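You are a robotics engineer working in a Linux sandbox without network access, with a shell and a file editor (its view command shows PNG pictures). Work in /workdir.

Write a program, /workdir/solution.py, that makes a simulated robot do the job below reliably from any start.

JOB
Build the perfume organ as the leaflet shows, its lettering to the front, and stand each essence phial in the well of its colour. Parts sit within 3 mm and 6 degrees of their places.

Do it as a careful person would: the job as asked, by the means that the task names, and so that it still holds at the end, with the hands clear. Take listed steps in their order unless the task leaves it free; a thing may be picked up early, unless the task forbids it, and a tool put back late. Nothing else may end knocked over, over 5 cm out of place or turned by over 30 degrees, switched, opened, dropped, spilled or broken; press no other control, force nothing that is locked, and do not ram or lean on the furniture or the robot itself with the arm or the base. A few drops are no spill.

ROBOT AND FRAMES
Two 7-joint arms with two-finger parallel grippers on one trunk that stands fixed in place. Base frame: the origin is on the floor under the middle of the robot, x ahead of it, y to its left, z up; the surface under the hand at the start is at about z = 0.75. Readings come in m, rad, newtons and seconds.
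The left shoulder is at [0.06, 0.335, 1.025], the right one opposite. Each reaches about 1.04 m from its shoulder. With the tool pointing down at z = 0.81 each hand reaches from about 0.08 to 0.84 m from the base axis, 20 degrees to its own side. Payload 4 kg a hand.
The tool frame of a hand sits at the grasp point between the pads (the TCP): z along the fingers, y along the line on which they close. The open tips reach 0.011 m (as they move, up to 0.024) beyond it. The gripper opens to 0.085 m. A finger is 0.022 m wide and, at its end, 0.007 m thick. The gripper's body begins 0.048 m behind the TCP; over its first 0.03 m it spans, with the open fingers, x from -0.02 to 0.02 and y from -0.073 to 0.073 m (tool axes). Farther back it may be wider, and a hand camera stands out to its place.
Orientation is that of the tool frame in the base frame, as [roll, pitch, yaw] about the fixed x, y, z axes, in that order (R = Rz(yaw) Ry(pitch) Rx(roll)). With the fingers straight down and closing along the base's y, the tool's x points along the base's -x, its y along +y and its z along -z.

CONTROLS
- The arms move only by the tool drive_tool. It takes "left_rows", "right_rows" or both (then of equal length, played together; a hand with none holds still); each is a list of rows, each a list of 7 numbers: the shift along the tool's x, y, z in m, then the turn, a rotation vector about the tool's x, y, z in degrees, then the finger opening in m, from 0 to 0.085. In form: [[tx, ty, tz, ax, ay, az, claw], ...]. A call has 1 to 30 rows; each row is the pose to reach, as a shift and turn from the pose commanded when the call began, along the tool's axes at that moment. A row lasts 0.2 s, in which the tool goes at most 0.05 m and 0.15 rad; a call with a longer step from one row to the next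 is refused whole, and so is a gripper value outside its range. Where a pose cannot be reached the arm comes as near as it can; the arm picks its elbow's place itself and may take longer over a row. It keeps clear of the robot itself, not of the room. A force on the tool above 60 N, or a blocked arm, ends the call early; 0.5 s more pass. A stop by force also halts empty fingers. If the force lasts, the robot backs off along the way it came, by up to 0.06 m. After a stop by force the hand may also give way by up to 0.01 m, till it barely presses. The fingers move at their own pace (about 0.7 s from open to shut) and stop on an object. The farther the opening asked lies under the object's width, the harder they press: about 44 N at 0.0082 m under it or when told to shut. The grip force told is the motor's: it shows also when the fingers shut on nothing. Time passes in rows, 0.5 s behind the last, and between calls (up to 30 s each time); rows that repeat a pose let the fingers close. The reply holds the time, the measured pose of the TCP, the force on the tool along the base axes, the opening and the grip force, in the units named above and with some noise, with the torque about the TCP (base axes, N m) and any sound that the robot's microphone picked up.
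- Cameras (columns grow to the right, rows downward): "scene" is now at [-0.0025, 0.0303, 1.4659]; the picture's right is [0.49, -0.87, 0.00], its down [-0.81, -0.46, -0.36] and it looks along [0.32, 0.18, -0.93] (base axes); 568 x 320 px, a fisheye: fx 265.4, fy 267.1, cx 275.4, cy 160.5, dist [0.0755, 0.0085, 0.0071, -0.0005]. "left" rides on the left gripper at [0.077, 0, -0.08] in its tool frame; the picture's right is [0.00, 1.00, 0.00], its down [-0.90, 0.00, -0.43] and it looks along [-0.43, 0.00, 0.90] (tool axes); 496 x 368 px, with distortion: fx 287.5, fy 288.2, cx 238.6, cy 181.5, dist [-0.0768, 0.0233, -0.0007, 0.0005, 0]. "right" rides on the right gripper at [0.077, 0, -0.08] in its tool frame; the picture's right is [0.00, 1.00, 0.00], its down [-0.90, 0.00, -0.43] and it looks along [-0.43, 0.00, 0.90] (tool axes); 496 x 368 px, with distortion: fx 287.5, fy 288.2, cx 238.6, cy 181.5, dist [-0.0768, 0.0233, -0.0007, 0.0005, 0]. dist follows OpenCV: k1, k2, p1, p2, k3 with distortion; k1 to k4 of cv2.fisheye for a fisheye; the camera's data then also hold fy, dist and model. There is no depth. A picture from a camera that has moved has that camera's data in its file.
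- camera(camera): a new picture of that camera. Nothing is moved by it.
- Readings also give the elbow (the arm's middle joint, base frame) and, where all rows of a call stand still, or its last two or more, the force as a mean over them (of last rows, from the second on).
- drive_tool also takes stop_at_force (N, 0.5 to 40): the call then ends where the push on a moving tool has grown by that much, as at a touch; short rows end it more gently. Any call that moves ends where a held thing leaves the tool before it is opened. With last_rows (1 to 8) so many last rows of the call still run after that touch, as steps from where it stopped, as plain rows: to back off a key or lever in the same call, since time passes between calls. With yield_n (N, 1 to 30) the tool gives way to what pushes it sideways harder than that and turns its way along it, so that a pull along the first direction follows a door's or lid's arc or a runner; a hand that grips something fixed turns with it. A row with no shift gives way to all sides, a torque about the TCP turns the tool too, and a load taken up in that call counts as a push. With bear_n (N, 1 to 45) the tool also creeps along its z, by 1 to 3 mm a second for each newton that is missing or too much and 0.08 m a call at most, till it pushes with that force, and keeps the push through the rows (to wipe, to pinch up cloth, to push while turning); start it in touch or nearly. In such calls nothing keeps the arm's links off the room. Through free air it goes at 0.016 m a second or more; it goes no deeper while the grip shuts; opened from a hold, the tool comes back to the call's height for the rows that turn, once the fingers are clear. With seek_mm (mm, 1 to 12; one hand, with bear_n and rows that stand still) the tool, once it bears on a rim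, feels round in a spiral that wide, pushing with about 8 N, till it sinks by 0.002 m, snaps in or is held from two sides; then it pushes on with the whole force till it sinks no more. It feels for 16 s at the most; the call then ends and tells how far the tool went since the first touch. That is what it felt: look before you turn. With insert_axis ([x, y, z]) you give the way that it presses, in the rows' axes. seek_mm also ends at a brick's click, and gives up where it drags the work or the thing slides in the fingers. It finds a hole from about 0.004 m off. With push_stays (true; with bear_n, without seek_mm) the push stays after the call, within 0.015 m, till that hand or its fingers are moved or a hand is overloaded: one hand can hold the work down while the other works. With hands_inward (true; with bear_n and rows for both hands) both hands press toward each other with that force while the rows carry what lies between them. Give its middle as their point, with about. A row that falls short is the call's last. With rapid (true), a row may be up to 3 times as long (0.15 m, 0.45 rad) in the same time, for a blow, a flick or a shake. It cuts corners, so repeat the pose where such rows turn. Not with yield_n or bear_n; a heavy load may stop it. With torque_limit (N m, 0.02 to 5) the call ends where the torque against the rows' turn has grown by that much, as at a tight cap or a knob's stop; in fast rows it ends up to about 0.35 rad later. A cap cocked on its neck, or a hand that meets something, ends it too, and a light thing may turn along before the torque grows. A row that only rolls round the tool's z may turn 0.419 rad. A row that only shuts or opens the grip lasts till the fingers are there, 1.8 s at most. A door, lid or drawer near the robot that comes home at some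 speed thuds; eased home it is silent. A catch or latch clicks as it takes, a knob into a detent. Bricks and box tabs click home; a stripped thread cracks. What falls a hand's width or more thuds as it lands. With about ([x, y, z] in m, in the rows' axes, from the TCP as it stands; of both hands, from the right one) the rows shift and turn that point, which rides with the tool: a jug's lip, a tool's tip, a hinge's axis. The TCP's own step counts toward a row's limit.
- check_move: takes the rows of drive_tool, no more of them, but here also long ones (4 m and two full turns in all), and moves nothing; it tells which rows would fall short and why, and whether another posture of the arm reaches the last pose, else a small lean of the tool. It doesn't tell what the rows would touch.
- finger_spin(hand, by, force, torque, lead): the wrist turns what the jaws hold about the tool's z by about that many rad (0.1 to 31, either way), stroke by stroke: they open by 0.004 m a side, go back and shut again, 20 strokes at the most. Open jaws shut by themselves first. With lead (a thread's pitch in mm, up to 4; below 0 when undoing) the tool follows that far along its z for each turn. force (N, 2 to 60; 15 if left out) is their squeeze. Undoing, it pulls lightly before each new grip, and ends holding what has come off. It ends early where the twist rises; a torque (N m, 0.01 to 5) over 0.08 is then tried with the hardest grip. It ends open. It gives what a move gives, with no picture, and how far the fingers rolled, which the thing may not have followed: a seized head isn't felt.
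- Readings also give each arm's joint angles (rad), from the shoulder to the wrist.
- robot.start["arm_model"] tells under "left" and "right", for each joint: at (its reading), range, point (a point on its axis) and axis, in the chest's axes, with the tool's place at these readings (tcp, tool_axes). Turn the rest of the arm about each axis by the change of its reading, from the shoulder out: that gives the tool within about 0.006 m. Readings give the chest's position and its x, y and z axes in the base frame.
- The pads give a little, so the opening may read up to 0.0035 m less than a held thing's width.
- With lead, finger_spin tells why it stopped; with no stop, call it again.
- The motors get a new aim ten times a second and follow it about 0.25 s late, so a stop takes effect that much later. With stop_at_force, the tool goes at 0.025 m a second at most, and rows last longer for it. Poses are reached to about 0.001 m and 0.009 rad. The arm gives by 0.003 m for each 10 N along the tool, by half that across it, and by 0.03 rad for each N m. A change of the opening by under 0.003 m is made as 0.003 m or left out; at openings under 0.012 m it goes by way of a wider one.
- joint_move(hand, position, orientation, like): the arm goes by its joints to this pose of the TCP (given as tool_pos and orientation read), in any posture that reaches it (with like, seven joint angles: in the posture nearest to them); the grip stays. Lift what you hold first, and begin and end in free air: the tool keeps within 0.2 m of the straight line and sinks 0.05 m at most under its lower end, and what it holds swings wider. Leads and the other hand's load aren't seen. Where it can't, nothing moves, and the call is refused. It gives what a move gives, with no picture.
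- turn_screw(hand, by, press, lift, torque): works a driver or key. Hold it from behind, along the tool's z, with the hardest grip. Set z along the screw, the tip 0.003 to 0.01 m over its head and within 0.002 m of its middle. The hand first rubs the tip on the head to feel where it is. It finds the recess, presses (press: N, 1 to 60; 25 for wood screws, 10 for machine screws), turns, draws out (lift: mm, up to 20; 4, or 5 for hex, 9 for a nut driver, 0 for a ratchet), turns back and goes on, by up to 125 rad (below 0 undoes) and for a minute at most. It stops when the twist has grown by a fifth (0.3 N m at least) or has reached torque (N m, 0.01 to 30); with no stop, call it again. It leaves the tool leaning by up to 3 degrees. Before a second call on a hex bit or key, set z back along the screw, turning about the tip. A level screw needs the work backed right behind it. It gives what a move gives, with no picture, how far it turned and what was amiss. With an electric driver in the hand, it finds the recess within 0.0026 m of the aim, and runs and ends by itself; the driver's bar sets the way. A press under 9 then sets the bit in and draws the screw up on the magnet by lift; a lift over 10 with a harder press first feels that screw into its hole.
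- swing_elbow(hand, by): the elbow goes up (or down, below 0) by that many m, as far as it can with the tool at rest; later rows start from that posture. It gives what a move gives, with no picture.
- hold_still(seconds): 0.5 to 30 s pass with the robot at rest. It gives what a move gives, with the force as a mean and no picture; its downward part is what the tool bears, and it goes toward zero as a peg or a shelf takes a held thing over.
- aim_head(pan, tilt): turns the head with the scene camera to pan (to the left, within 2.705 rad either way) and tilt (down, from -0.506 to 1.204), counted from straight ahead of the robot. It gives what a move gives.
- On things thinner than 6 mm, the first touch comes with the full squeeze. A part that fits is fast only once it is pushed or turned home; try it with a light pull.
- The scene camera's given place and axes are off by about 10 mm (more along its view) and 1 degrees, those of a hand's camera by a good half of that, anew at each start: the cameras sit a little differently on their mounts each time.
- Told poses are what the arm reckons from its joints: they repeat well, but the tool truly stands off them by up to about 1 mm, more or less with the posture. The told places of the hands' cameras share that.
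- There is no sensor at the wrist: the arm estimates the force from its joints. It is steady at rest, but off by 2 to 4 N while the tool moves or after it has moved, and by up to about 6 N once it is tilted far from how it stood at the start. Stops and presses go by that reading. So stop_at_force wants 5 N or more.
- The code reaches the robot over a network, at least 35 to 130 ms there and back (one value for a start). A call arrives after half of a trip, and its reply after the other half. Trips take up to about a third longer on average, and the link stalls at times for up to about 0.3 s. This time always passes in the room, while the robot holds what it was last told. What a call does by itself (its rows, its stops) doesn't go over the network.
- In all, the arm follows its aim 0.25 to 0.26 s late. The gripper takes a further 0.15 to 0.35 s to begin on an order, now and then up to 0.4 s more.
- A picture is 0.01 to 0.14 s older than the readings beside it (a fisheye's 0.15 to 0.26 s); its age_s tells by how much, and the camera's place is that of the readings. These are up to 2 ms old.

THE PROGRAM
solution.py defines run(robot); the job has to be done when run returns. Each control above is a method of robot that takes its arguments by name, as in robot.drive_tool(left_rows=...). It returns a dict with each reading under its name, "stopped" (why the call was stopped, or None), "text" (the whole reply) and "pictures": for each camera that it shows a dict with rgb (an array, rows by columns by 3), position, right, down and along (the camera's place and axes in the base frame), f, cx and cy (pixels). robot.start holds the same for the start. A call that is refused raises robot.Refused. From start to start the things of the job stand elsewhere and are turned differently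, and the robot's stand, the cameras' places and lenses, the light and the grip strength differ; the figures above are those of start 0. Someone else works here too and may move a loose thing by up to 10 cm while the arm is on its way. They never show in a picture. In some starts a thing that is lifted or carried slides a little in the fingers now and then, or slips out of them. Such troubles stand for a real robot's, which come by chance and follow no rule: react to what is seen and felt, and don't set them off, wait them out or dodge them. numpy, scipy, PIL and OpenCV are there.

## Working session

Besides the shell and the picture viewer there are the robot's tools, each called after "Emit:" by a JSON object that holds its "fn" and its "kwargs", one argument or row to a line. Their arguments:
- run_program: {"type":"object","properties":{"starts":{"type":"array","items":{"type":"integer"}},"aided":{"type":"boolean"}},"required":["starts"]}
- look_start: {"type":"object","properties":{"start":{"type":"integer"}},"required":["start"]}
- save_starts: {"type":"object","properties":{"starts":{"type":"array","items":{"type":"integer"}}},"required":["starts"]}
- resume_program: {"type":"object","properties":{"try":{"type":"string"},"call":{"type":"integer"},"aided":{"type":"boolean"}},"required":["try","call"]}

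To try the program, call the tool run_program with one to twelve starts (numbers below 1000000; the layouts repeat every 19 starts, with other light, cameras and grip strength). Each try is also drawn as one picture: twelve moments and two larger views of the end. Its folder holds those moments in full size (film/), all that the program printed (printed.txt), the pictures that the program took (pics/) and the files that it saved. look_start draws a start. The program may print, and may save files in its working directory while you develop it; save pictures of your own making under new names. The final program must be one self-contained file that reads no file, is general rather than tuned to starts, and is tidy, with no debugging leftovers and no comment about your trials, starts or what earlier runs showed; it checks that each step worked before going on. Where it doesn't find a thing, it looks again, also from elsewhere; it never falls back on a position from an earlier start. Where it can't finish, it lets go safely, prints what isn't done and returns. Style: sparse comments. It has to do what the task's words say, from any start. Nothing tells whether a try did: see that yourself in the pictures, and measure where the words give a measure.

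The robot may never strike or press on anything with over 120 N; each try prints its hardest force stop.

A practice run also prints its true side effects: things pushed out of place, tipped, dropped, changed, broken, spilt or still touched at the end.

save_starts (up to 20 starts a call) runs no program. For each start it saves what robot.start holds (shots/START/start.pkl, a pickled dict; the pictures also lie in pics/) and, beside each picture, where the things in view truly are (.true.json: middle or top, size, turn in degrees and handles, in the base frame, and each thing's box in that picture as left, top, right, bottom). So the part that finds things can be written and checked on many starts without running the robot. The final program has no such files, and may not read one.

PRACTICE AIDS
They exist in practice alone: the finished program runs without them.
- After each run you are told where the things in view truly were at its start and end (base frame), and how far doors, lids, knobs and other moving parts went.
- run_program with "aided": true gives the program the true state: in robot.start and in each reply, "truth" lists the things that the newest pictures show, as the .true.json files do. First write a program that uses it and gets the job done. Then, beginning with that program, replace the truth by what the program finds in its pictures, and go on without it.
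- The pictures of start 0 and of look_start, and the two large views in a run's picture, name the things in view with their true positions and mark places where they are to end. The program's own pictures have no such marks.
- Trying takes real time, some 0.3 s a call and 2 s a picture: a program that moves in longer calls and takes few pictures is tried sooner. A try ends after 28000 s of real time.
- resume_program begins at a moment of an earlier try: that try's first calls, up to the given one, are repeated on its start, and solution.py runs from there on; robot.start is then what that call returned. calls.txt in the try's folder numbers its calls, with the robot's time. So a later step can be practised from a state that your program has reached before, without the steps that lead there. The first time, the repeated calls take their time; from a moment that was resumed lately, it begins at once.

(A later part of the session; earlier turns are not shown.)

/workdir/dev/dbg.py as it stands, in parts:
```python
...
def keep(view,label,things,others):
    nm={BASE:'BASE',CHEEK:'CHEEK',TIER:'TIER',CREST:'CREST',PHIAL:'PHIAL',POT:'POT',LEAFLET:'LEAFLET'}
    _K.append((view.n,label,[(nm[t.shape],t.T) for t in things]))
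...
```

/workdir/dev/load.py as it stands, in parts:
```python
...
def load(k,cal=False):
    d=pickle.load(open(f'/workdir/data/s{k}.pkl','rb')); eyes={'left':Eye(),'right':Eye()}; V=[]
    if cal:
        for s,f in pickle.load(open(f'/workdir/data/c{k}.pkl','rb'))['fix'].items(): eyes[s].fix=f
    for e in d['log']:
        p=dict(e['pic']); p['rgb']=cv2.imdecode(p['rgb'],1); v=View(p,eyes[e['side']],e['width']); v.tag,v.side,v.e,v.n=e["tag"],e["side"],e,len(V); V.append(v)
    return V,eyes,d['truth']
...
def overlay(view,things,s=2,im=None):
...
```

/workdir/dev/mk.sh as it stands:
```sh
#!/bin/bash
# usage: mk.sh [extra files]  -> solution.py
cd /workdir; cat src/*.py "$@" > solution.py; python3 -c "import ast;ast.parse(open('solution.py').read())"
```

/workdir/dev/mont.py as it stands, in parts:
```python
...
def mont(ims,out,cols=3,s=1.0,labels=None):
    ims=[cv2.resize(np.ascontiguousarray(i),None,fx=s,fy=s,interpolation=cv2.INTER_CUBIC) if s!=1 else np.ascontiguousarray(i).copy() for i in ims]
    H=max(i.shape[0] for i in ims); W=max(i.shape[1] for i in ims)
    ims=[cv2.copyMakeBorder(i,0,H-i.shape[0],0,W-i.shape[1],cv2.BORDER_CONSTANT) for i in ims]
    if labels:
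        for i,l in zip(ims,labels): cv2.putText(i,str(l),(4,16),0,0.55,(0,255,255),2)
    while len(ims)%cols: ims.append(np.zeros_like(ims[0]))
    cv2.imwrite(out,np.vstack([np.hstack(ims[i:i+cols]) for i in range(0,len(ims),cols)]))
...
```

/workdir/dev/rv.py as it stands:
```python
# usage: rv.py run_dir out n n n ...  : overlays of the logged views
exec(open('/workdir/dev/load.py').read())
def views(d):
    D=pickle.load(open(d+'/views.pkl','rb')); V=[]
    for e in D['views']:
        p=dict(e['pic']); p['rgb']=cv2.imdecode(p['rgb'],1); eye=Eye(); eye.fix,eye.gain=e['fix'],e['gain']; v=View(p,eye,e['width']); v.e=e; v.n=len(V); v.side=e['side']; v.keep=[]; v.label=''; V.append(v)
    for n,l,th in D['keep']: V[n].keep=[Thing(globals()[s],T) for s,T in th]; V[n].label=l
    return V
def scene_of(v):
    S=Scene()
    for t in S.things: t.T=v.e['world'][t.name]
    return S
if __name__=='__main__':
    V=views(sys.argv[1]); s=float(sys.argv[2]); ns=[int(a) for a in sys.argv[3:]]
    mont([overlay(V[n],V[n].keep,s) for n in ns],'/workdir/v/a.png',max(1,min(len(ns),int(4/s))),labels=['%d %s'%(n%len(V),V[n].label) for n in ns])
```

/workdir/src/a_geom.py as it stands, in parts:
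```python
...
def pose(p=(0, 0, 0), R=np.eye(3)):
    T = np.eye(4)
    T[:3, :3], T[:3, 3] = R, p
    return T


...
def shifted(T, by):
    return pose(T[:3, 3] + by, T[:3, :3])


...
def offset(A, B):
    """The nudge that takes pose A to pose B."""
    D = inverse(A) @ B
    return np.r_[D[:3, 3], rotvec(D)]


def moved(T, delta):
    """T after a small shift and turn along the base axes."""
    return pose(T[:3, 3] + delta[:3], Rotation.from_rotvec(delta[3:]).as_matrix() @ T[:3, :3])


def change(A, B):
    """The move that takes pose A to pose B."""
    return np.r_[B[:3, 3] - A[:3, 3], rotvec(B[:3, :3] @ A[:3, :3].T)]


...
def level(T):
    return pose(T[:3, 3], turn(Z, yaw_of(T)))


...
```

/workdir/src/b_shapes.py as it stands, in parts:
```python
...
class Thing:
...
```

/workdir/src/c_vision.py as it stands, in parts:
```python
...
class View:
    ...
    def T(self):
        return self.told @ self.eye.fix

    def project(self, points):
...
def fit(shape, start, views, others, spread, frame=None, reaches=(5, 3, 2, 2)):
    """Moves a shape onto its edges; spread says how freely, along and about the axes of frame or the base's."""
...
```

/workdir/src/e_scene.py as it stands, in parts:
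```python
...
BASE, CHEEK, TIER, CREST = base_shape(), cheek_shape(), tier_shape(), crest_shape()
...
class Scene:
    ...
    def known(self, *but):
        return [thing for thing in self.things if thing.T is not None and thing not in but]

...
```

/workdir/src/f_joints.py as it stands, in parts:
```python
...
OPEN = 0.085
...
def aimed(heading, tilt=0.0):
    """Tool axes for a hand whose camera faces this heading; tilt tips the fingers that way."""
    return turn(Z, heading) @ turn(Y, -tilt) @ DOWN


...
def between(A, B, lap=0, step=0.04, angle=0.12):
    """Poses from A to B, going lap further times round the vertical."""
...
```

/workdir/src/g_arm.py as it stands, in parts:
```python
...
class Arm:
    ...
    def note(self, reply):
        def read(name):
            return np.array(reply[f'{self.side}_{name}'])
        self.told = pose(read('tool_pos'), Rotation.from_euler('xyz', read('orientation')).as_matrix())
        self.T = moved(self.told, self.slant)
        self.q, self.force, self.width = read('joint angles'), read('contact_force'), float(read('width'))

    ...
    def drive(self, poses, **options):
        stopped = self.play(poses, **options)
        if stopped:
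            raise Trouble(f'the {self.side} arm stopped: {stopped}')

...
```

View /workdir/start0/pics/000_scene.png

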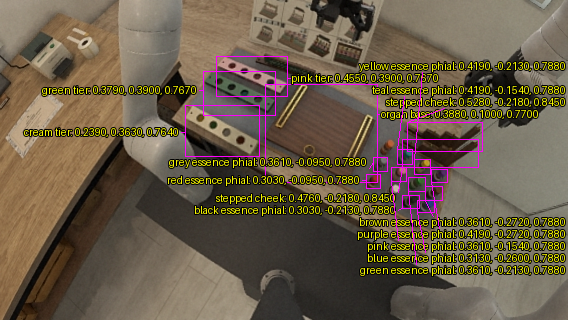

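View /workdir/runs/012_start30/film.png

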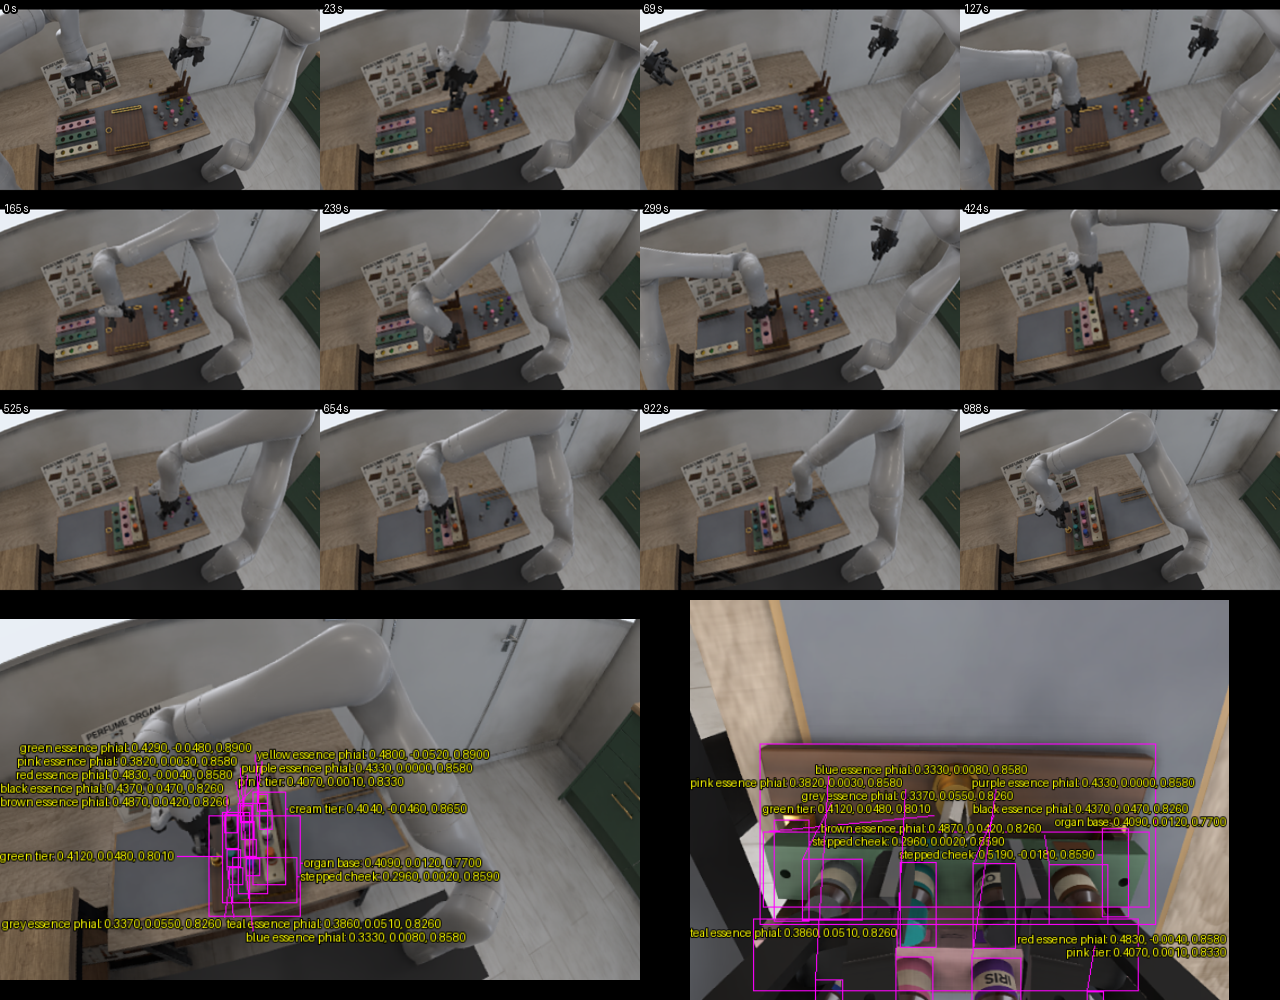

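```bash
cd /workdir && cat runs/012_start30/printed.txt | head -30; head -c 1500 runs/012_start30/calls.txt; echo; grep -n "BLOCKED\|SEEK\|TROUBLE" runs/012_start30/log.txt | cut -c1-220; python3 -c "
import json;d=json.load(open('shots/0/pics/000_scene.true.json')) if __import__('os').path.exists('shots/0/pics/000_scene.true.json') else None
print(str(d)[:1500])"; ls shots/0 shots/0/pics
```

```text
calls 557 sim 988.3 pics 138 real 563
1 5.4 s drive_tool
2 7.7 s drive_tool
3 12.6 s drive_tool
4 12.7 s camera
5 15.1 s drive_tool
6 15.2 s camera
7 17.6 s drive_tool
8 17.7 s camera
9 20.4 s drive_tool
10 20.5 s camera
11 22.9 s drive_tool
12 23.0 s camera
13 25.6 s drive_tool
14 25.8 s camera
15 30.9 s drive_tool
16 31.1 s camera
17 35.3 s drive_tool
18 35.4 s camera
19 39.2 s drive_tool
20 39.4 s camera
21 43.0 s drive_tool
22 43.1 s camera
23 48.4 s drive_tool
24 50.4 s drive_tool
25 54.9 s joint_move
26 59.7 s drive_tool
27 59.8 s camera
28 62.0 s drive_tool
29 63.6 s joint_move
30 66.0 s drive_tool
31 66.2 s camera
32 68.6 s drive_tool
33 68.7 s camera
34 71.3 s drive_tool
35 71.5 s camera
36 73.9 s drive_tool
37 74.0 s camera
38 76.7 s drive_tool
39 76.8 s camera
40 82.0 s drive_tool
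41 82.1 s camera
42 86.3 s drive_tool
43 86.4 s camera
44 90.3 s drive_tool
45 90.4 s camera
46 94.0 s drive_tool
47 94.2 s camera
48 127.0 s drive_tool
49 127.2 s camera
50 130.8 s drive_tool
51 130.9 s camera
52 134.7 s drive_tool
53 134.9 s camera
54 139.1 s drive_tool
55 139.2 s camera
56 145.4 s drive_tool
57 147.8 s drive_tool
58 153.2 s drive_tool
59 153.4 s camera
60 157.0 s drive_tool
61 157.1 s camera
62 161.0 s drive_tool
63 161.1 s camera
64 165.3 s drive_tool
65 165.5 s camera
66 170.0 s drive_tool
67 171.6 s drive_tool
68 171.7 s camera
69 172.9 s drive_tool
70 173.0 s camera
71 173.8 s drive_tool
72 177.2 s drive_tool
73 177.3 s camera
74 178.6 s drive_tool
75 180.0 s drive_tool
76 183.2 s drive_tool
77 183.3 s
19: BLOCKED miss [-0.1 -0.9  1.1 -6.5 -0.1 -6.7] end [-0.  -0.7  9.2 -9.5 -0.1 -7.7] [-1.7 -0.5  1.3] stopped in row 7 (
22: BLOCKED miss [-0.3  0.  -0.4  2.9  3.3 -0.5] end [-0.3  0.2  3.   1.   1.3 -1.9] [-0.5  1.2  0.6] stopped in row 11 
23: SEEK [ 0.2  2.3  1.5 13.8 17.1 18.6] [ 3.4 -0.1  9.3] None time_s: 239.4
76: BLOCKED miss [ 0.1  0.6 -0.1  7.5 -3.9  8.5] end [ 0.   1.  11.2  7.5  1.1  8.5] [ 0.4 -0.3  1.2] stopped in row 8 (
79: BLOCKED miss [-0.8  0.1  0.1  2.   4.1  6.3] end [-0.4  0.6 11.5  2.   4.1  6.3] [ 0.3 -1.6  0.2] stopped in row 9 (
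80: SEEK [ 1.8  2.1  0.1  0.  -0.9  8.5] [0.  0.5 0.6] stopped in row 3 (right hand): it sank and bears again, or is held from two sides; the commanded pose is now the measured one time_s: 420.3
106: BLOCKED miss [-0.6 -0.1  0.5  7.9 -0.4  5. ] end [-0.3  0.3 11.7  5.9 -0.4  5.1] [ 0.1 -1.5  2.1] stopped in row 7 (
109: BLOCKED miss [ 0.  -0.3  0.  -4.2  1.9 -2.7] end [-0.2 -0.1 11.9 -5.2  0.9 -2.6] [-0.6 -1.8  0.5] stopped in row 7 (
110: SEEK [  4.2  -1.2   0.8   6.9 -14.1  -4.3] [-0.9 -1.   1.3] stopped in row 3 (right hand): it sank and bears again, or is held from two sides; the commanded pose is now the measured one time_s: 486.9
136: BLOCKED miss [-1.1 -0.5  0.7 -3.7  5.5  2. ] end [-1.1  0.  11.3 -1.7  4.5  1.9] [ 0.4 -1.7  0.8] stopped in row 9 (
139: BLOCKED miss [ 0.5 -0.1 -0.8 -2.9 -1.2  2.1] end [-0.1  0.1 11.4 -2.9 -1.2  2.1] [ 0.8 -0.6  0.4] stopped in row 7 (
140: SEEK [  3.4   1.    0.1 -15.9 -10.2   2.9] [ 1.4 -0.7  0.4] stopped in row 3 (right hand): it sank and bears again, or is held from two sides; the commanded pose is now the measured one time_s: 558.3
157: BLOCKED miss [-0.4  0.   0.5 -0.6 -4.6  0.7] end [-0.3 -0.  11.  -0.6 -4.6  0.7] [ 0.9 -1.6 -0.2] stopped in row 9 (
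160: BLOCKED miss [-0.5  0.   0.1  2.3 -1.   2. ] end [ 0.4 -0.3 11.4  0.1 -1.   1.2] [-1.4 -0.3  0.7] stopped in row 8 (
161: SEEK [  4.1   1.   -0.   -9.9 -10.   -0.1] [ 0.2 -1.5  0.4] stopped in row 3 (right hand): it sank and bears again, or is held from two sides; the commanded pose is now the measured one time_s: 600.4
178: BLOCKED miss [ 1.1  0.3 -0.1  3.2 -5.3 -1.1] end [ 1.   0.2 11.6  4.2 -7.3 -1.2] [ 0.5 -1.2  1.5] stopped in row 9 (
181: BLOCKED miss [-0.5 -0.1  0.3  2.1  2.   8. ] end [ 0.  -0.1 11.6  2.1  2.   8. ] [-0.3 -1.1  0. ] stopped in row 7 (
182: SEEK [-0.3 -0.5 10.9 16.  -2.1 -2.1] [ 2.2 -5.1  8.8] None time_s: 650.6
193: BLOCKED miss [-0.2 -0.3 -1.   5.3 -0.9  2.8] end [-0.5 -0.2 12.3  5.3 -0.9 -5.2] [-0.7  0.1  1.7] stopped in row 7 (
194: SEEK [ 1.1  1.4 11.6 12.3  6.1 -5.6] [-0.9  2.7  6.6] None time_s: 674.5
205: BLOCKED miss [-0.1 -0.3 -1.1 -2.5 -2.3  1.6] end [-0.   0.2 12.6 -2.5 -2.3  1.6] [0.5 0.  0.2] stopped in row 6 (
206: SEEK [  1.5  -0.   11.3   0.5   8.7 -13.4] [ 0.5 -0.4  5.8] None time_s: 695.5
223: BLOCKED miss [-0.1  0.1  0.6 -2.   1.5 -0. ] end [ 0.7  0.4 11.4 -2.  -0.5 -1. ] [-0.3 -0.7  0.4] stopped in row 8 (
226: BLOCKED miss [-0.6  0.1  0.   0.6  0.6 -0.8] end [-0.6 -0.  11.5  0.6  0.6 -0.8] [-0.5 -0.4  1.4] stopped in row 7 (
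227: SEEK [ 1.1  0.1 10.7  7.6  2.7  2.7] [ 2.5 -2.9  9.1] None time_s: 747.1
238: BLOCKED miss [ 0.3 -0.7  0.8  1.3  2.6 -3.7] end [ 0.9 -0.  11.4 -0.7  2.6 -3.6] [-0.2 -1.1  1.8] stopped in row 9 (
239: SEEK [ 3.9 -0.6  0.1  4.3 -8.4 -1.8] [ 1.4 -0.9 -0.4] stopped in row 3 (right hand): it sank and bears again, or is held from two sides; the commanded pose is now the measured one time_s: 758.9
274: BLOCKED miss [-0.2 -0.1  0.8 -1.9  1.5  1.4] end [ 0.2  0.4 11.2 -1.9  1.5  1.4] [ 0.   0.3 -0.2] stopped in row 8 (
277: BLOCKED miss [-0.2 -0.1 -0.1  2.2  2.   0.4] end [-0.1  0.1 11.4  2.2 -0.  -1.6] [0.6 0.5 0.3] stopped in row 8 (
278: SEEK [-0.  -1.2 10.5  6.2  4.   1.1] [ 1.8 -5.2  9. ] None time_s: 867.9
289: BLOCKED miss [-0.7  0.1  0.6  0.9  0.2 -2. ] end [-0.3  0.3 11.9  0.9 -1.8 -2. ] [-0.8 -0.5  1.4] stopped in row 9 (
290: SEEK [ -1.   -0.8  11.6   7.9   0.1 -17.1] [-0.6 -5.4  9.1] None time_s: 892.2
301: BLOCKED miss [ 0.2  0.5  0.2  1.5  0.3 -1.8] end [ 0.6  0.1 11.5  1.5  0.3 -1.8] [-0.6 -1.4  0.9] stopped in row 8 (
302: SEEK [ 5.2 -1.2  0.2 20.5 -5.7 -0.7] [ 2.2 -0.8  1.6] stopped in row 3 (right hand): it sank and bears again, or is held from two sides; the commanded pose is now the measured one time_s: 907.2
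319: BLOCKED miss [-0.5 -1.1 -0.6 -2.7  2.5  3.4] end [-0.7 -0.9 11.1 -0.7  5.5  3.3] [-1.3 -0.5 -0.9] stopped in row 8 (
322: BLOCKED miss [ 0.1  0.  -0.3  0.8 -4.   2.7] end [ 0.4 -0.2 11.4  0.8 -4.   2.7] [-1.  -1.9  0.1] stopped in row 8 (
323: SEEK [ 3.7  1.4 -0.1 -4.1  0.   1.1] [-0.1 -1.6  0.3] stopped in row 3 (right hand): it sank and bears again, or is held from two sides; the commanded pose is now the measured one time_s: 945.4
340: BLOCKED miss [ 0.6 -0.7  0.4  4.7 -1.2  6.8] end [ 0.8 -0.2  5.9  4.7 -1.2  6.8] [-0.6 -2.8  1.7] stopped in row 9 (
343: BLOCKED miss [ 0.7 -0.3  0.3 -3.7  1.3  5. ] end [ 1.  -0.5  5.5 -3.7 -0.7  5. ] [ 0.8 -0.4  0. ] stopped in row 10 
344: SEEK [ 1.5 -0.7 -1.2  1.5  3.3  4.9] [-0.4 -1.8  1. ] stopped in row 3 (right hand): it sank and bears again, or is held from two sides; the commanded pose is now the measured one time_s: 985.3
{'time_s': 0.0, 'things': [{'name': 'organ base', 'centre': [0.388, 0.1, 0.77], 'size': [0.27, 0.22, 0.023], 'yaw': -90.0, 'tilt': 0, 'foot_top_z': [0.759, 0.782], 'box': [265, 84, 377, 182]}, {'name': 'stepped cheek', 'centre': [0.476, -0.218, 0.845], 'size': [0.01, 0.162, 0.172], 'yaw': -180.0, 'tilt': 0, 'foot_top_z': [0.759, 0.931], 'box': [402, 139, 478, 167]}, {'name': 'stepped cheek', 'centre': [0.528, -0.218, 0.845], 'size': [0.01, 0.162, 0.172], 'yaw': -180.0, 'tilt': 0, 'foot_top_z': [0.759, 0.931], 'box': [407, 122, 482, 151]}, {'name': 'green tier', 'centre': [0.379, 0.39, 0.767], 'size': [0.244, 0.044, 0.017], 'yaw': -90.0, 'tilt': 0, 'foot_top_z': [0.759, 0.776], 'box': [203, 71, 275, 115]}, {'name': 'brown essence phial', 'centre': [0.361, -0.272, 0.788], 'size': [0.025, 0.025, 0.058], 'yaw': -69.0, 'tilt': 0, 'foot_top_z': [0.759, 0.817], 'box': [425, 186, 442, 200]}, {'name': 'black essence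 phial', 'centre': [0.303, -0.213, 0.788], 'size': [0.025, 0.025, 0.058], 'yaw': -134.0, 'tilt': 0, 'foot_top_z': [0.759, 0.817], 'box': [402, 195, 419, 208]}, {'name': 'teal essence phial', 'centre': [0.419, -0.154, 0.788], 'size': [0.025, 0.025, 0.058], 'yaw': -43.0, 'tilt': 0, 'foot_top_z': [0.759, 0.817], 'box': [397, 149, 412, 164]}, {'name': 'grey essence phial', 'centre': [0.361, -0.095, 0.788], 'size': [0.025, 0.025, 0.058], 'yaw': -108.0, 'tilt': 0, 'foot_top_z': [0.759, 0.817], 'box': [373, 157, 387, 171]}, {'name': 'pink tier', 'centre': [0.455, 0.39, 0.767], 'si
shots/0:
pics
start.pkl

shots/0/pics:
000_left.json
000_left.png
000_left.true.json
000_right.json
000_right.png
000_right.true.json
000_scene.json
000_scene.png
000_scene.true.json
```

```bash
cd /workdir && cat > dev/t1.py <<'E'
exec(open('/workdir/dev/rv.py').read().split("if __name__")[0])
V=views('runs/012_start30')
ns=[v.n for v in V if v.label.endswith('phial place')]
seenl={}
for n in ns: seenl.setdefault(V[n].label,n)
print(seenl)
ims=[]
for l,n in list(seenl.items())[:12]:
    v=V[n]; uv=v.project(v.keep[0].middle); s=3; c=tuple(float(x) for x in (uv+.5)*s)
    ims.append(cv2.getRectSubPix(overlay(v,[],s),(300,480),c))
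mont(ims,'v/a.png',6)
E
python3 dev/t1.py
```

```text
{'yellow phial place': 62, 'green phial place': 68, 'white phial place': 73, 'orange phial place': 79, 'red phial place': 84, 'purple phial place': 90, 'pink phial place': 96, 'blue phial place': 104, 'brown phial place': 111, 'black phial place': 116, 'teal phial place': 121, 'grey phial place': 129}
```

View /workdir/v/a.png

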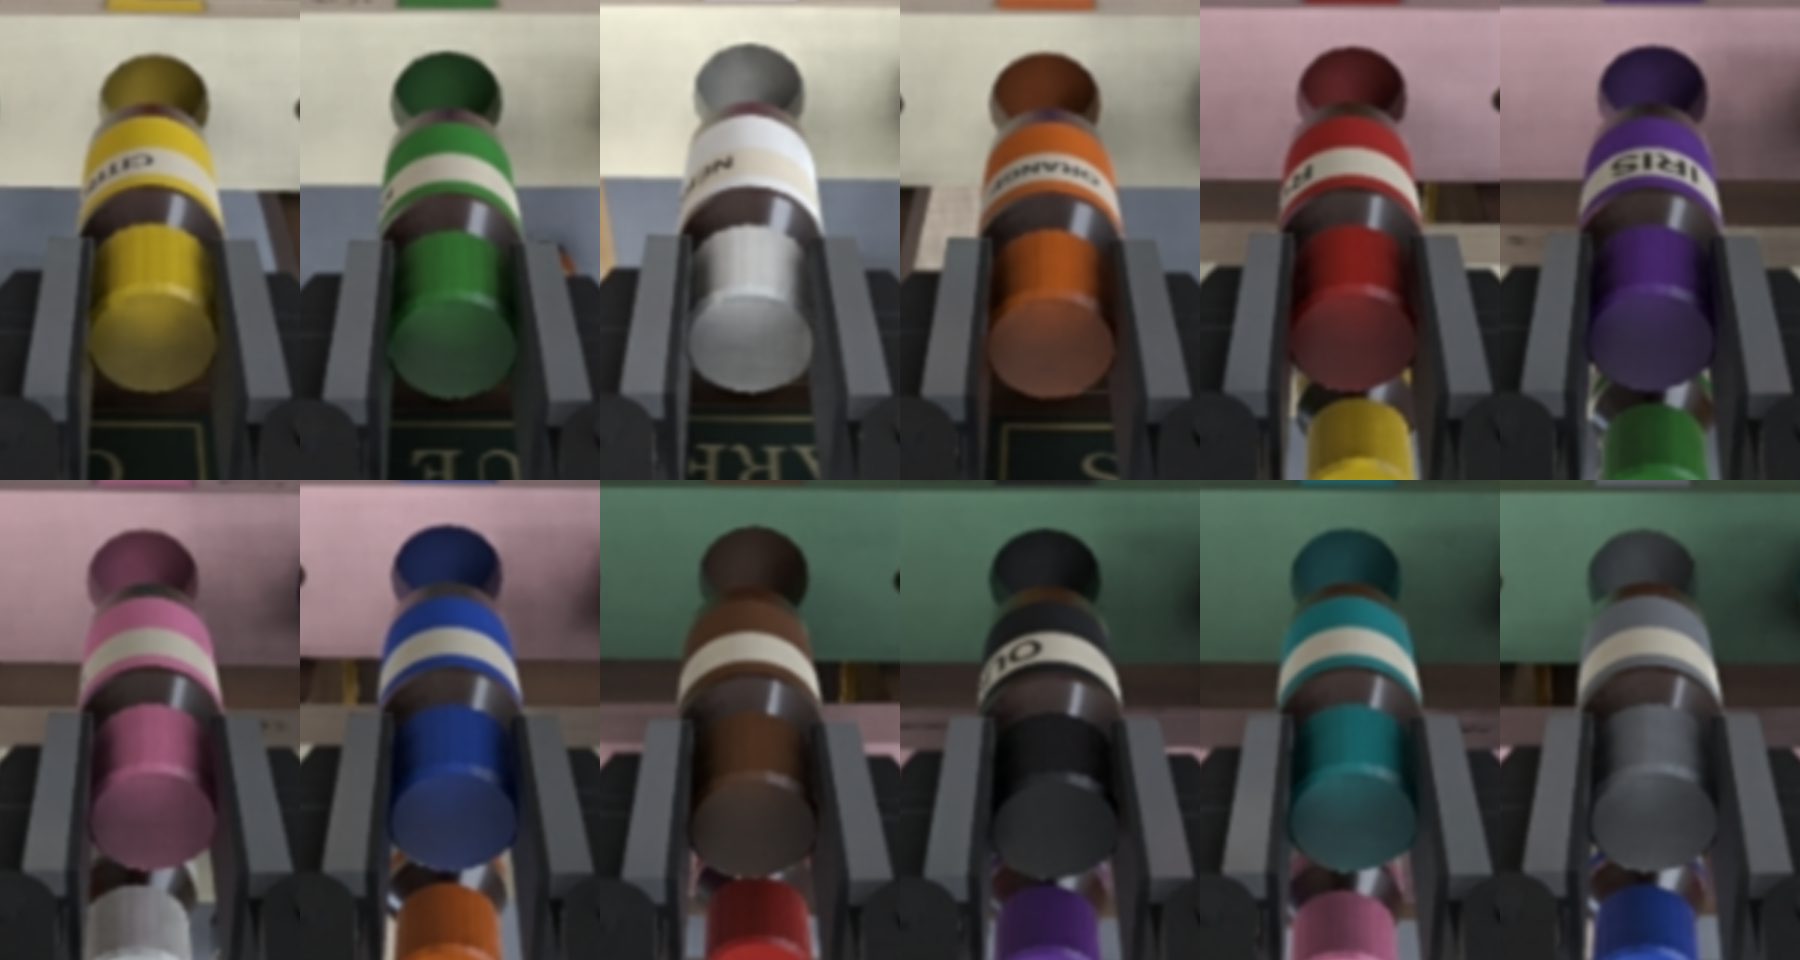

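```bash
cd /workdir && cat > dev/x_servo.py <<'E'
_run=None
def run(robot):
    arm=Arm(robot,'right'); L=[]
    np.set_printoptions(precision=2,suppress=True,linewidth=200)
    T0=pose([0.42,-0.05,0.98],aimed(-90,12))
    arm.drive(between(arm.goal,T0)); 
    def rec(tag):
        L.append((tag,arm.aim.copy(),arm.told.copy(),arm.q.copy()))
    cmd=arm.aim.copy()
    def go(T,n=1):
        nonlocal cmd
        d=offset(cmd,T); r=robot.drive_tool(right_rows=[[*map(float,d[:3]),*map(float,np.degrees(d[3:])),OPEN]]*n); arm.note(r); cmd=T
    for ax in range(6):
        u=np.eye(6)[ax]*(0.0004 if ax<3 else 0.003); o=[]
        for k in [1,2,3,4,5,4,3,2,1,0,0]:
            go(moved(T0,u*k)); o.append(change(T0,arm.told)*1000)
        o=np.array(o); print(ax,o[:,ax],'others',np.ptp(o,axis=0))
    for rep in range(3):
        go(shifted(T0,0.02*Z)); go(T0); print('down',change(T0,arm.told)*1000)
        go(T0,5); print(' wait',change(T0,arm.told)*1000)
        go(shifted(T0,-0.015*Z),2); print(' lower',change(T0,arm.told)*1000)
        go(T0); print('up',change(T0,arm.told)*1000)
E
dev/mk.sh dev/x_servo.py
```

```text
(no output)
```

Emit:
{"fn": "run_program", "kwargs": {
  "starts": [0]
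}}

```text
start 0: the program ran to its end; ended at 67 s after 82 calls; force stops 0; side effects: none; picture: runs/013_start0/film.png
truly, at the start (base frame, m): organ base middle [0.388, 0.1, 0.77], turned -90.0 degrees; stepped cheek middle [0.476, -0.218, 0.845], turned -180.0 degrees; stepped cheek middle [0.528, -0.218, 0.845], turned -180.0 degrees; green tier middle [0.379, 0.39, 0.767], turned -90.0 degrees; brown essence phial middle [0.361, -0.272, 0.788], turned -69.0 degrees; black essence phial middle [0.303, -0.213, 0.788], turned -134.0 degrees; teal essence phial middle [0.419, -0.154, 0.788], turned -43.0 degrees; grey essence phial middle [0.361, -0.095, 0.788], turned -108.0 degrees; pink tier middle [0.455, 0.39, 0.767], turned -90.0 degrees; red essence phial middle [0.303, -0.095, 0.788], turned -160.0 degrees; purple essence phial middle [0.419, -0.272, 0.788], turned -17.0 degrees; pink essence phial middle [0.361, -0.154, 0.788], turned -95.0 degrees; blue essence phial middle [0.313, -0.26, 0.788], turned 116.0 degrees; cream tier middle [0.239, 0.363, 0.764], turned -91.0 degrees; yellow essence phial middle [0.419, -0.213, 0.788], turned -30.0 degrees; green essence phial middle [0.361, -0.213, 0.788], turned -82.0 degrees
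truly, at the end (base frame, m): organ base middle [0.388, 0.1, 0.77], turned -90.0 degrees; stepped cheek middle [0.476, -0.218, 0.845], turned -180.0 degrees; stepped cheek middle [0.528, -0.218, 0.845], turned -180.0 degrees; green tier middle [0.379, 0.39, 0.767], turned -90.0 degrees; brown essence phial middle [0.361, -0.272, 0.788], turned -69.0 degrees; black essence phial middle [0.303, -0.213, 0.788], turned -134.0 degrees; teal essence phial middle [0.419, -0.154, 0.788], turned -43.0 degrees; grey essence phial middle [0.361, -0.095, 0.788], turned -108.0 degrees; pink tier middle [0.455, 0.39, 0.767], turned -90.0 degrees; red essence phial middle [0.303, -0.095, 0.788], turned -160.0 degrees; purple essence phial middle [0.419, -0.272, 0.788], turned -17.0 degrees; pink essence phial middle [0.361, -0.154, 0.788], turned -95.0 degrees; blue essence phial middle [0.313, -0.26, 0.788], turned 116.0 degrees; cream tier middle [0.239, 0.363, 0.764], turned -91.0 degrees; yellow essence phial middle [0.419, -0.213, 0.788], turned -30.0 degrees; green essence phial middle [0.361, -0.213, 0.788], turned -82.0 degrees
0 [-0.1  0.8  1.4  1.4  2.3  2.2  1.2  1.2 -0.1  0.   0. ] others [2.4  0.7  0.3  0.   1.96 0.42]
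1 [0.  1.1 1.1 1.4 2.4 1.5 1.5 1.5 0.1 0.1 0.1] others [0.9  2.4  0.4  0.   1.96 0.42]
2 [ 0.8  0.8  1.7  1.8  1.7  1.7  1.7  0.7  0.7 -0.1 -0.3] others [0.3  0.2  2.1  0.   1.96 0.42]
3 [-0.56 -0.56  7.43  7.43 12.45 12.45 12.45  8.43  7.43 -0.56 -0.56] others [ 0.3   0.3   0.3  13.01  9.    1.35]
4 [-1.56 -1.56 12.33 10.38 10.38 10.38 10.38 10.38  3.52  3.52  3.52] others [ 0.4   0.4   0.3   3.96 13.89  2.56]
5 [ 2.46  2.46 11.46 11.46 11.46 11.46 11.46 11.46  3.46  3.46  3.46] others [0.   0.1  0.2  1.01 0.01 9.  ]
down [-0.3   0.    0.4   0.43  3.52  3.46]
 wait [-0.2   0.    0.2   2.43  3.52  3.46]
 lower [ -0.3   -0.1  -14.9    0.43   3.52   3.46]
up [ 0.1  -0.4   0.2   2.43  3.52  3.46]
down [-0.3  -0.1  -0.2   0.43  3.52  3.46]
 wait [-0.1  -0.1   0.2   2.43  3.52  3.46]
 lower [  0.3    0.3  -15.1    0.43   3.52   3.46]
up [ 0.2  -0.3   0.4   2.43  3.52  3.46]
down [-0.5   0.4   0.    0.43  3.52  3.46]
 wait [-0.3   0.3   0.4   2.43  3.52  3.46]
 lower [ -0.2    0.5  -15.2    0.43   3.52   3.46]
up [-0.2  -0.1  -0.1   2.43  3.52  3.46]
```

```bash
cd /workdir && cat > dev/t2.py <<'E'
exec(open('/workdir/dev/rv.py').read().split("if __name__")[0])
for run in ('runs/012_start30','runs/012_start19','runs/011_start30'):
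  V=views(run); by={}
  for v in V:
    if v.keep and not v.label.endswith('place') and v.keep[0].T[2,3]<.765: by.setdefault(v.label,[]).append(v)
  for l,vs in by.items():
    if 'phial' in l and l[0] not in 'yg': continue
    S=scene_of(vs[0]); oth=[t for t in S.known() if t.name!=l]; th=vs[0].keep[0]
    f=fit(th.shape,th.T,vs,oth,(.004,.004,.004,1e-5,1e-5,.03),reaches=(3,2,2))
    print(run[-10:],l,vs[0].side,[v.n for v in vs],'%.2f'%f.support,f.T[:3,3]*1000,'mid',Thing(th.shape,f.T).middle*1000,'each',[round(float(v.keep[0].T[2,3]*1000),1) for v in vs])
E
python3 dev/t2.py; grep -A7 "^left cheek\|^right cheek\|^crest\|^green tier" runs/012_start30/log.txt | cut -c1-170 | head -40
```

```text
12_start30 left cheek right [28, 29, 30] 0.80 [ 526.39 -317.11  760.47] mid [ 526.3  -317.58  846.47] each [760.0, 760.6, 760.8]
12_start30 right cheek right [33, 34, 35] 0.74 [ 578.21 -316.78  760.79] mid [ 578.06 -317.79  846.79] each [760.2, 760.4, 759.5]
12_start30 green tier left [39, 40, 41] 0.94 [429.1  290.96 758.45] mid [429.05 290.95 766.95] each [758.4, 758.4, 758.5]
12_start30 pink tier left [44, 45, 46] 1.00 [505.27 291.12 758.71] mid [505.18 291.1  767.21] each [758.5, 758.9, 758.7]
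12_start30 cream tier left [49, 50, 51] 0.99 [353.18 290.84 758.46] mid [353.23 290.83 766.96] each [758.5, 758.5, 758.5]
12_start30 crest left [54, 55, 56] 0.72 [569.89 291.95 759.12] mid [569.58 292.08 782.11] each [758.4, 758.7, 759.6]
12_start30 yellow phial right [59, 60, 61] 0.89 [ 463.25 -331.98  759.4 ] mid [ 463.17 -331.87  788.15] each [758.9, 759.2, 759.2]
12_start30 green phial right [65, 66, 67] 0.89 [ 411.34 -313.05  759.55] mid [ 411.29 -312.69  788.3 ] each [759.0, 759.1, 759.4]
12_start30 grey phial right [126, 127, 128] 0.80 [ 411.29 -194.42  759.45] mid [ 411.2  -194.13  788.2 ] each [758.4, 758.5, 759.0]
12_start30 strip pot right [132, 133, 134] 0.81 [ 667.71 -209.28  750.15] mid [ 667.38 -209.24  782.65] each [750.8, 750.3, 749.9]
12_start19 left cheek right [28, 29, 30] 0.75 [ 476.79 -216.86  760.22] mid [ 476.69 -217.72  846.22] each [760.2, 760.3, 759.6]
12_start19 right cheek right [33, 34, 35] 0.85 [ 528.8  -217.22  759.69] mid [ 528.57 -218.07  845.68] each [759.6, 760.0, 759.6]
12_start19 green tier left [38, 39, 40] 0.95 [379.49 390.86 758.56] mid [379.45 390.88 767.06] each [758.3, 758.6, 758.5]
12_start19 pink tier left [43, 44, 45] 0.96 [455.4  391.12 758.38] mid [455.4  391.14 766.88] each [758.4, 758.5, 758.2]
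11_start30 left cheek pick right [28, 29] 0.61 [ 526.43 -317.38  757.96] mid [ 526.38 -317.84  843.96] each [758.4, 758.8]
11_start30 right cheek pick right [31, 32] 0.00 [ 578.65 -317.49  758.74] mid [ 578.57 -318.38  844.73] each [758.7, 759.0]
11_start30 green tier pick left [34, 35] 0.00 [429.25 291.17 756.43] mid [429.21 291.17 764.93] each [756.4, 756.5]
11_start30 pink tier pick left [37, 38] 0.00 [505.29 291.14 756.69] mid [505.23 291.12 765.19] each [756.7, 756.7]
left cheek right 1.8 call 65
  confirm left cheek [28] 0.75 0.36 163 hue 0.1 [ 0.2  0.2  1.9  0.3 -3.   0.8]
  confirm left cheek [29] 0.77 0.79 159 hue 0.1 [-0.1  0.6  0.6  0.5 -0.1  0. ]
  confirm left cheek [30] 0.73 0.73 130 hue 0.4 [-0.1  0.2  0.2  0.   0.5  1.6]
 grip 10.0 [-1.3 -0.5  1. ]
 hand 31 0.85 0.82 91 [ 0.1  0.7 -1.   0.9  0.2 -0.2]
 seat 1.00 23 [-0.1  0.   0.  -0.  -0.  -2.2]
 in miss [-0.3 -0.3  0.6 -2.8 -2.6  1.6] end [-0.1 -0.6  2.5 -5.8 -2.6  2.6] [-0.2  0.  -1. ] stopped in row 16 
--
right cheek right 1.5 call 85
  confirm right cheek [33] 0.87 0.85 179 hue 0.1 [-0.2  0.6  1.6  0.4 -1.9  0.4]
  confirm right cheek [34] 0.83 0.74 161 hue 0.2 [-0.5  0.2  0.2  0.5  0.6  0.9]
  confirm right cheek [35] 0.79 0.81 132 hue 0.3 [ 0.7  0.1 -0.8 -0.7 -0.5 -3.4]
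 grip 10.0 [-0.8  0.4 -0.5]
 hand 36 0.83 0.82 92 [  0.4  -0.6  -1.6  -1.9 -10.    3.4]
 seat 0.85 13 [-0.1  0.   0.2 -0.4 -0.3  0.6]
 BLOCKED miss [-0.1 -0.9  1.1 -6.5 -0.1 -6.7] end [-0.  -0.7  9.2 -9.5 -0.1 -7.7] [-1.7 -0.5  1.3] stopped in row 7 (
--
green tier left 1.6 call 111
  confirm green tier [39] 0.96 0.96 219 hue 0.2 [-0.1  0.   0.5  2.   0.1 -0.6]
  confirm green tier [40] 0.98 0.96 190 hue 0.2 [-0.4 -0.3  0.   1.3  0.1  0.1]
  confirm green tier [41] 0.97 0.95 139 hue 0.2 [ 0.1  0.   0.1  0.4  0.1 -0.1]
 grip 44.0 [ 1.1  0.6 -0.2]
 hand 42 0.99 0.97 120 [ 0.  -0.7 -0.2  0.1  1.  -1.3]
 seat 1.00 50 [ 0.2  0.1  0.3  0.6  0.2 -0.7]
 in miss [-0.5  0.4  0.3 -0.4  6.9 -2.7] end [-0.   0.1 -1.   0.7  3.9 -2.7] [-1.1  1.4  2. ] stopped in row 19 
--
crest left 1.7 call 172
  confirm crest [54] 0.75 0.61 269 hue 6.0 [-0.5  0.5 -0.2  0.4 -2.5 -1.4]
  confirm crest [55] 0.80 0.50 213 hue 6.0 [-0.2  0.6  0.3 -0.3 -3.5  1.4]
  confirm crest [56] 0.75 0.45 139 hue 6.0 [-0.3  0.1  0.9  0.1  2.5  1.7]
 grip 12.0 [-0.1  1.2  1.1]
 hand 57 0.66 0.63 57 [ 1.6  0.  -1.7  1.  18.2 -2.3]
 seat 1.00 51 [-1.   0.8  0.1  0.1 -0.1  5.3]
 in miss [ 0.5  0.7  0.6 -0.7 -1.4 -3. ] end [-0.1  0.6  1.8  2.5 -6.4  2.9] [0.2 1.6 0.6] stopped in row 19 
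```

```bash
cd /workdir && cat > dev/t3.py <<'E'
exec(open('/workdir/dev/rv.py').read().split("if __name__")[0])
V=views('runs/012_start30'); ims=[]
for ns in ([28,29,30],[54,55,56]):
    vs=[V[n] for n in ns]; th=vs[0].keep[0]; S=scene_of(vs[0]); oth=[t for t in S.known() if t.name!=vs[0].label]
    T=level(th.T); T[2,3]=.759 if th.shape is CHEEK else .7586
    f=fit(th.shape,T,vs,oth,(.004,.004,1e-5,1e-5,1e-5,.03),reaches=(3,2,2))
    for v in (vs[0],vs[2]): ims.append(overlay(v,[Thing(th.shape,f.T)],2))
mont(ims,'v/a.png',2)
E
python3 dev/t3.py
```

```text
(no output)
```

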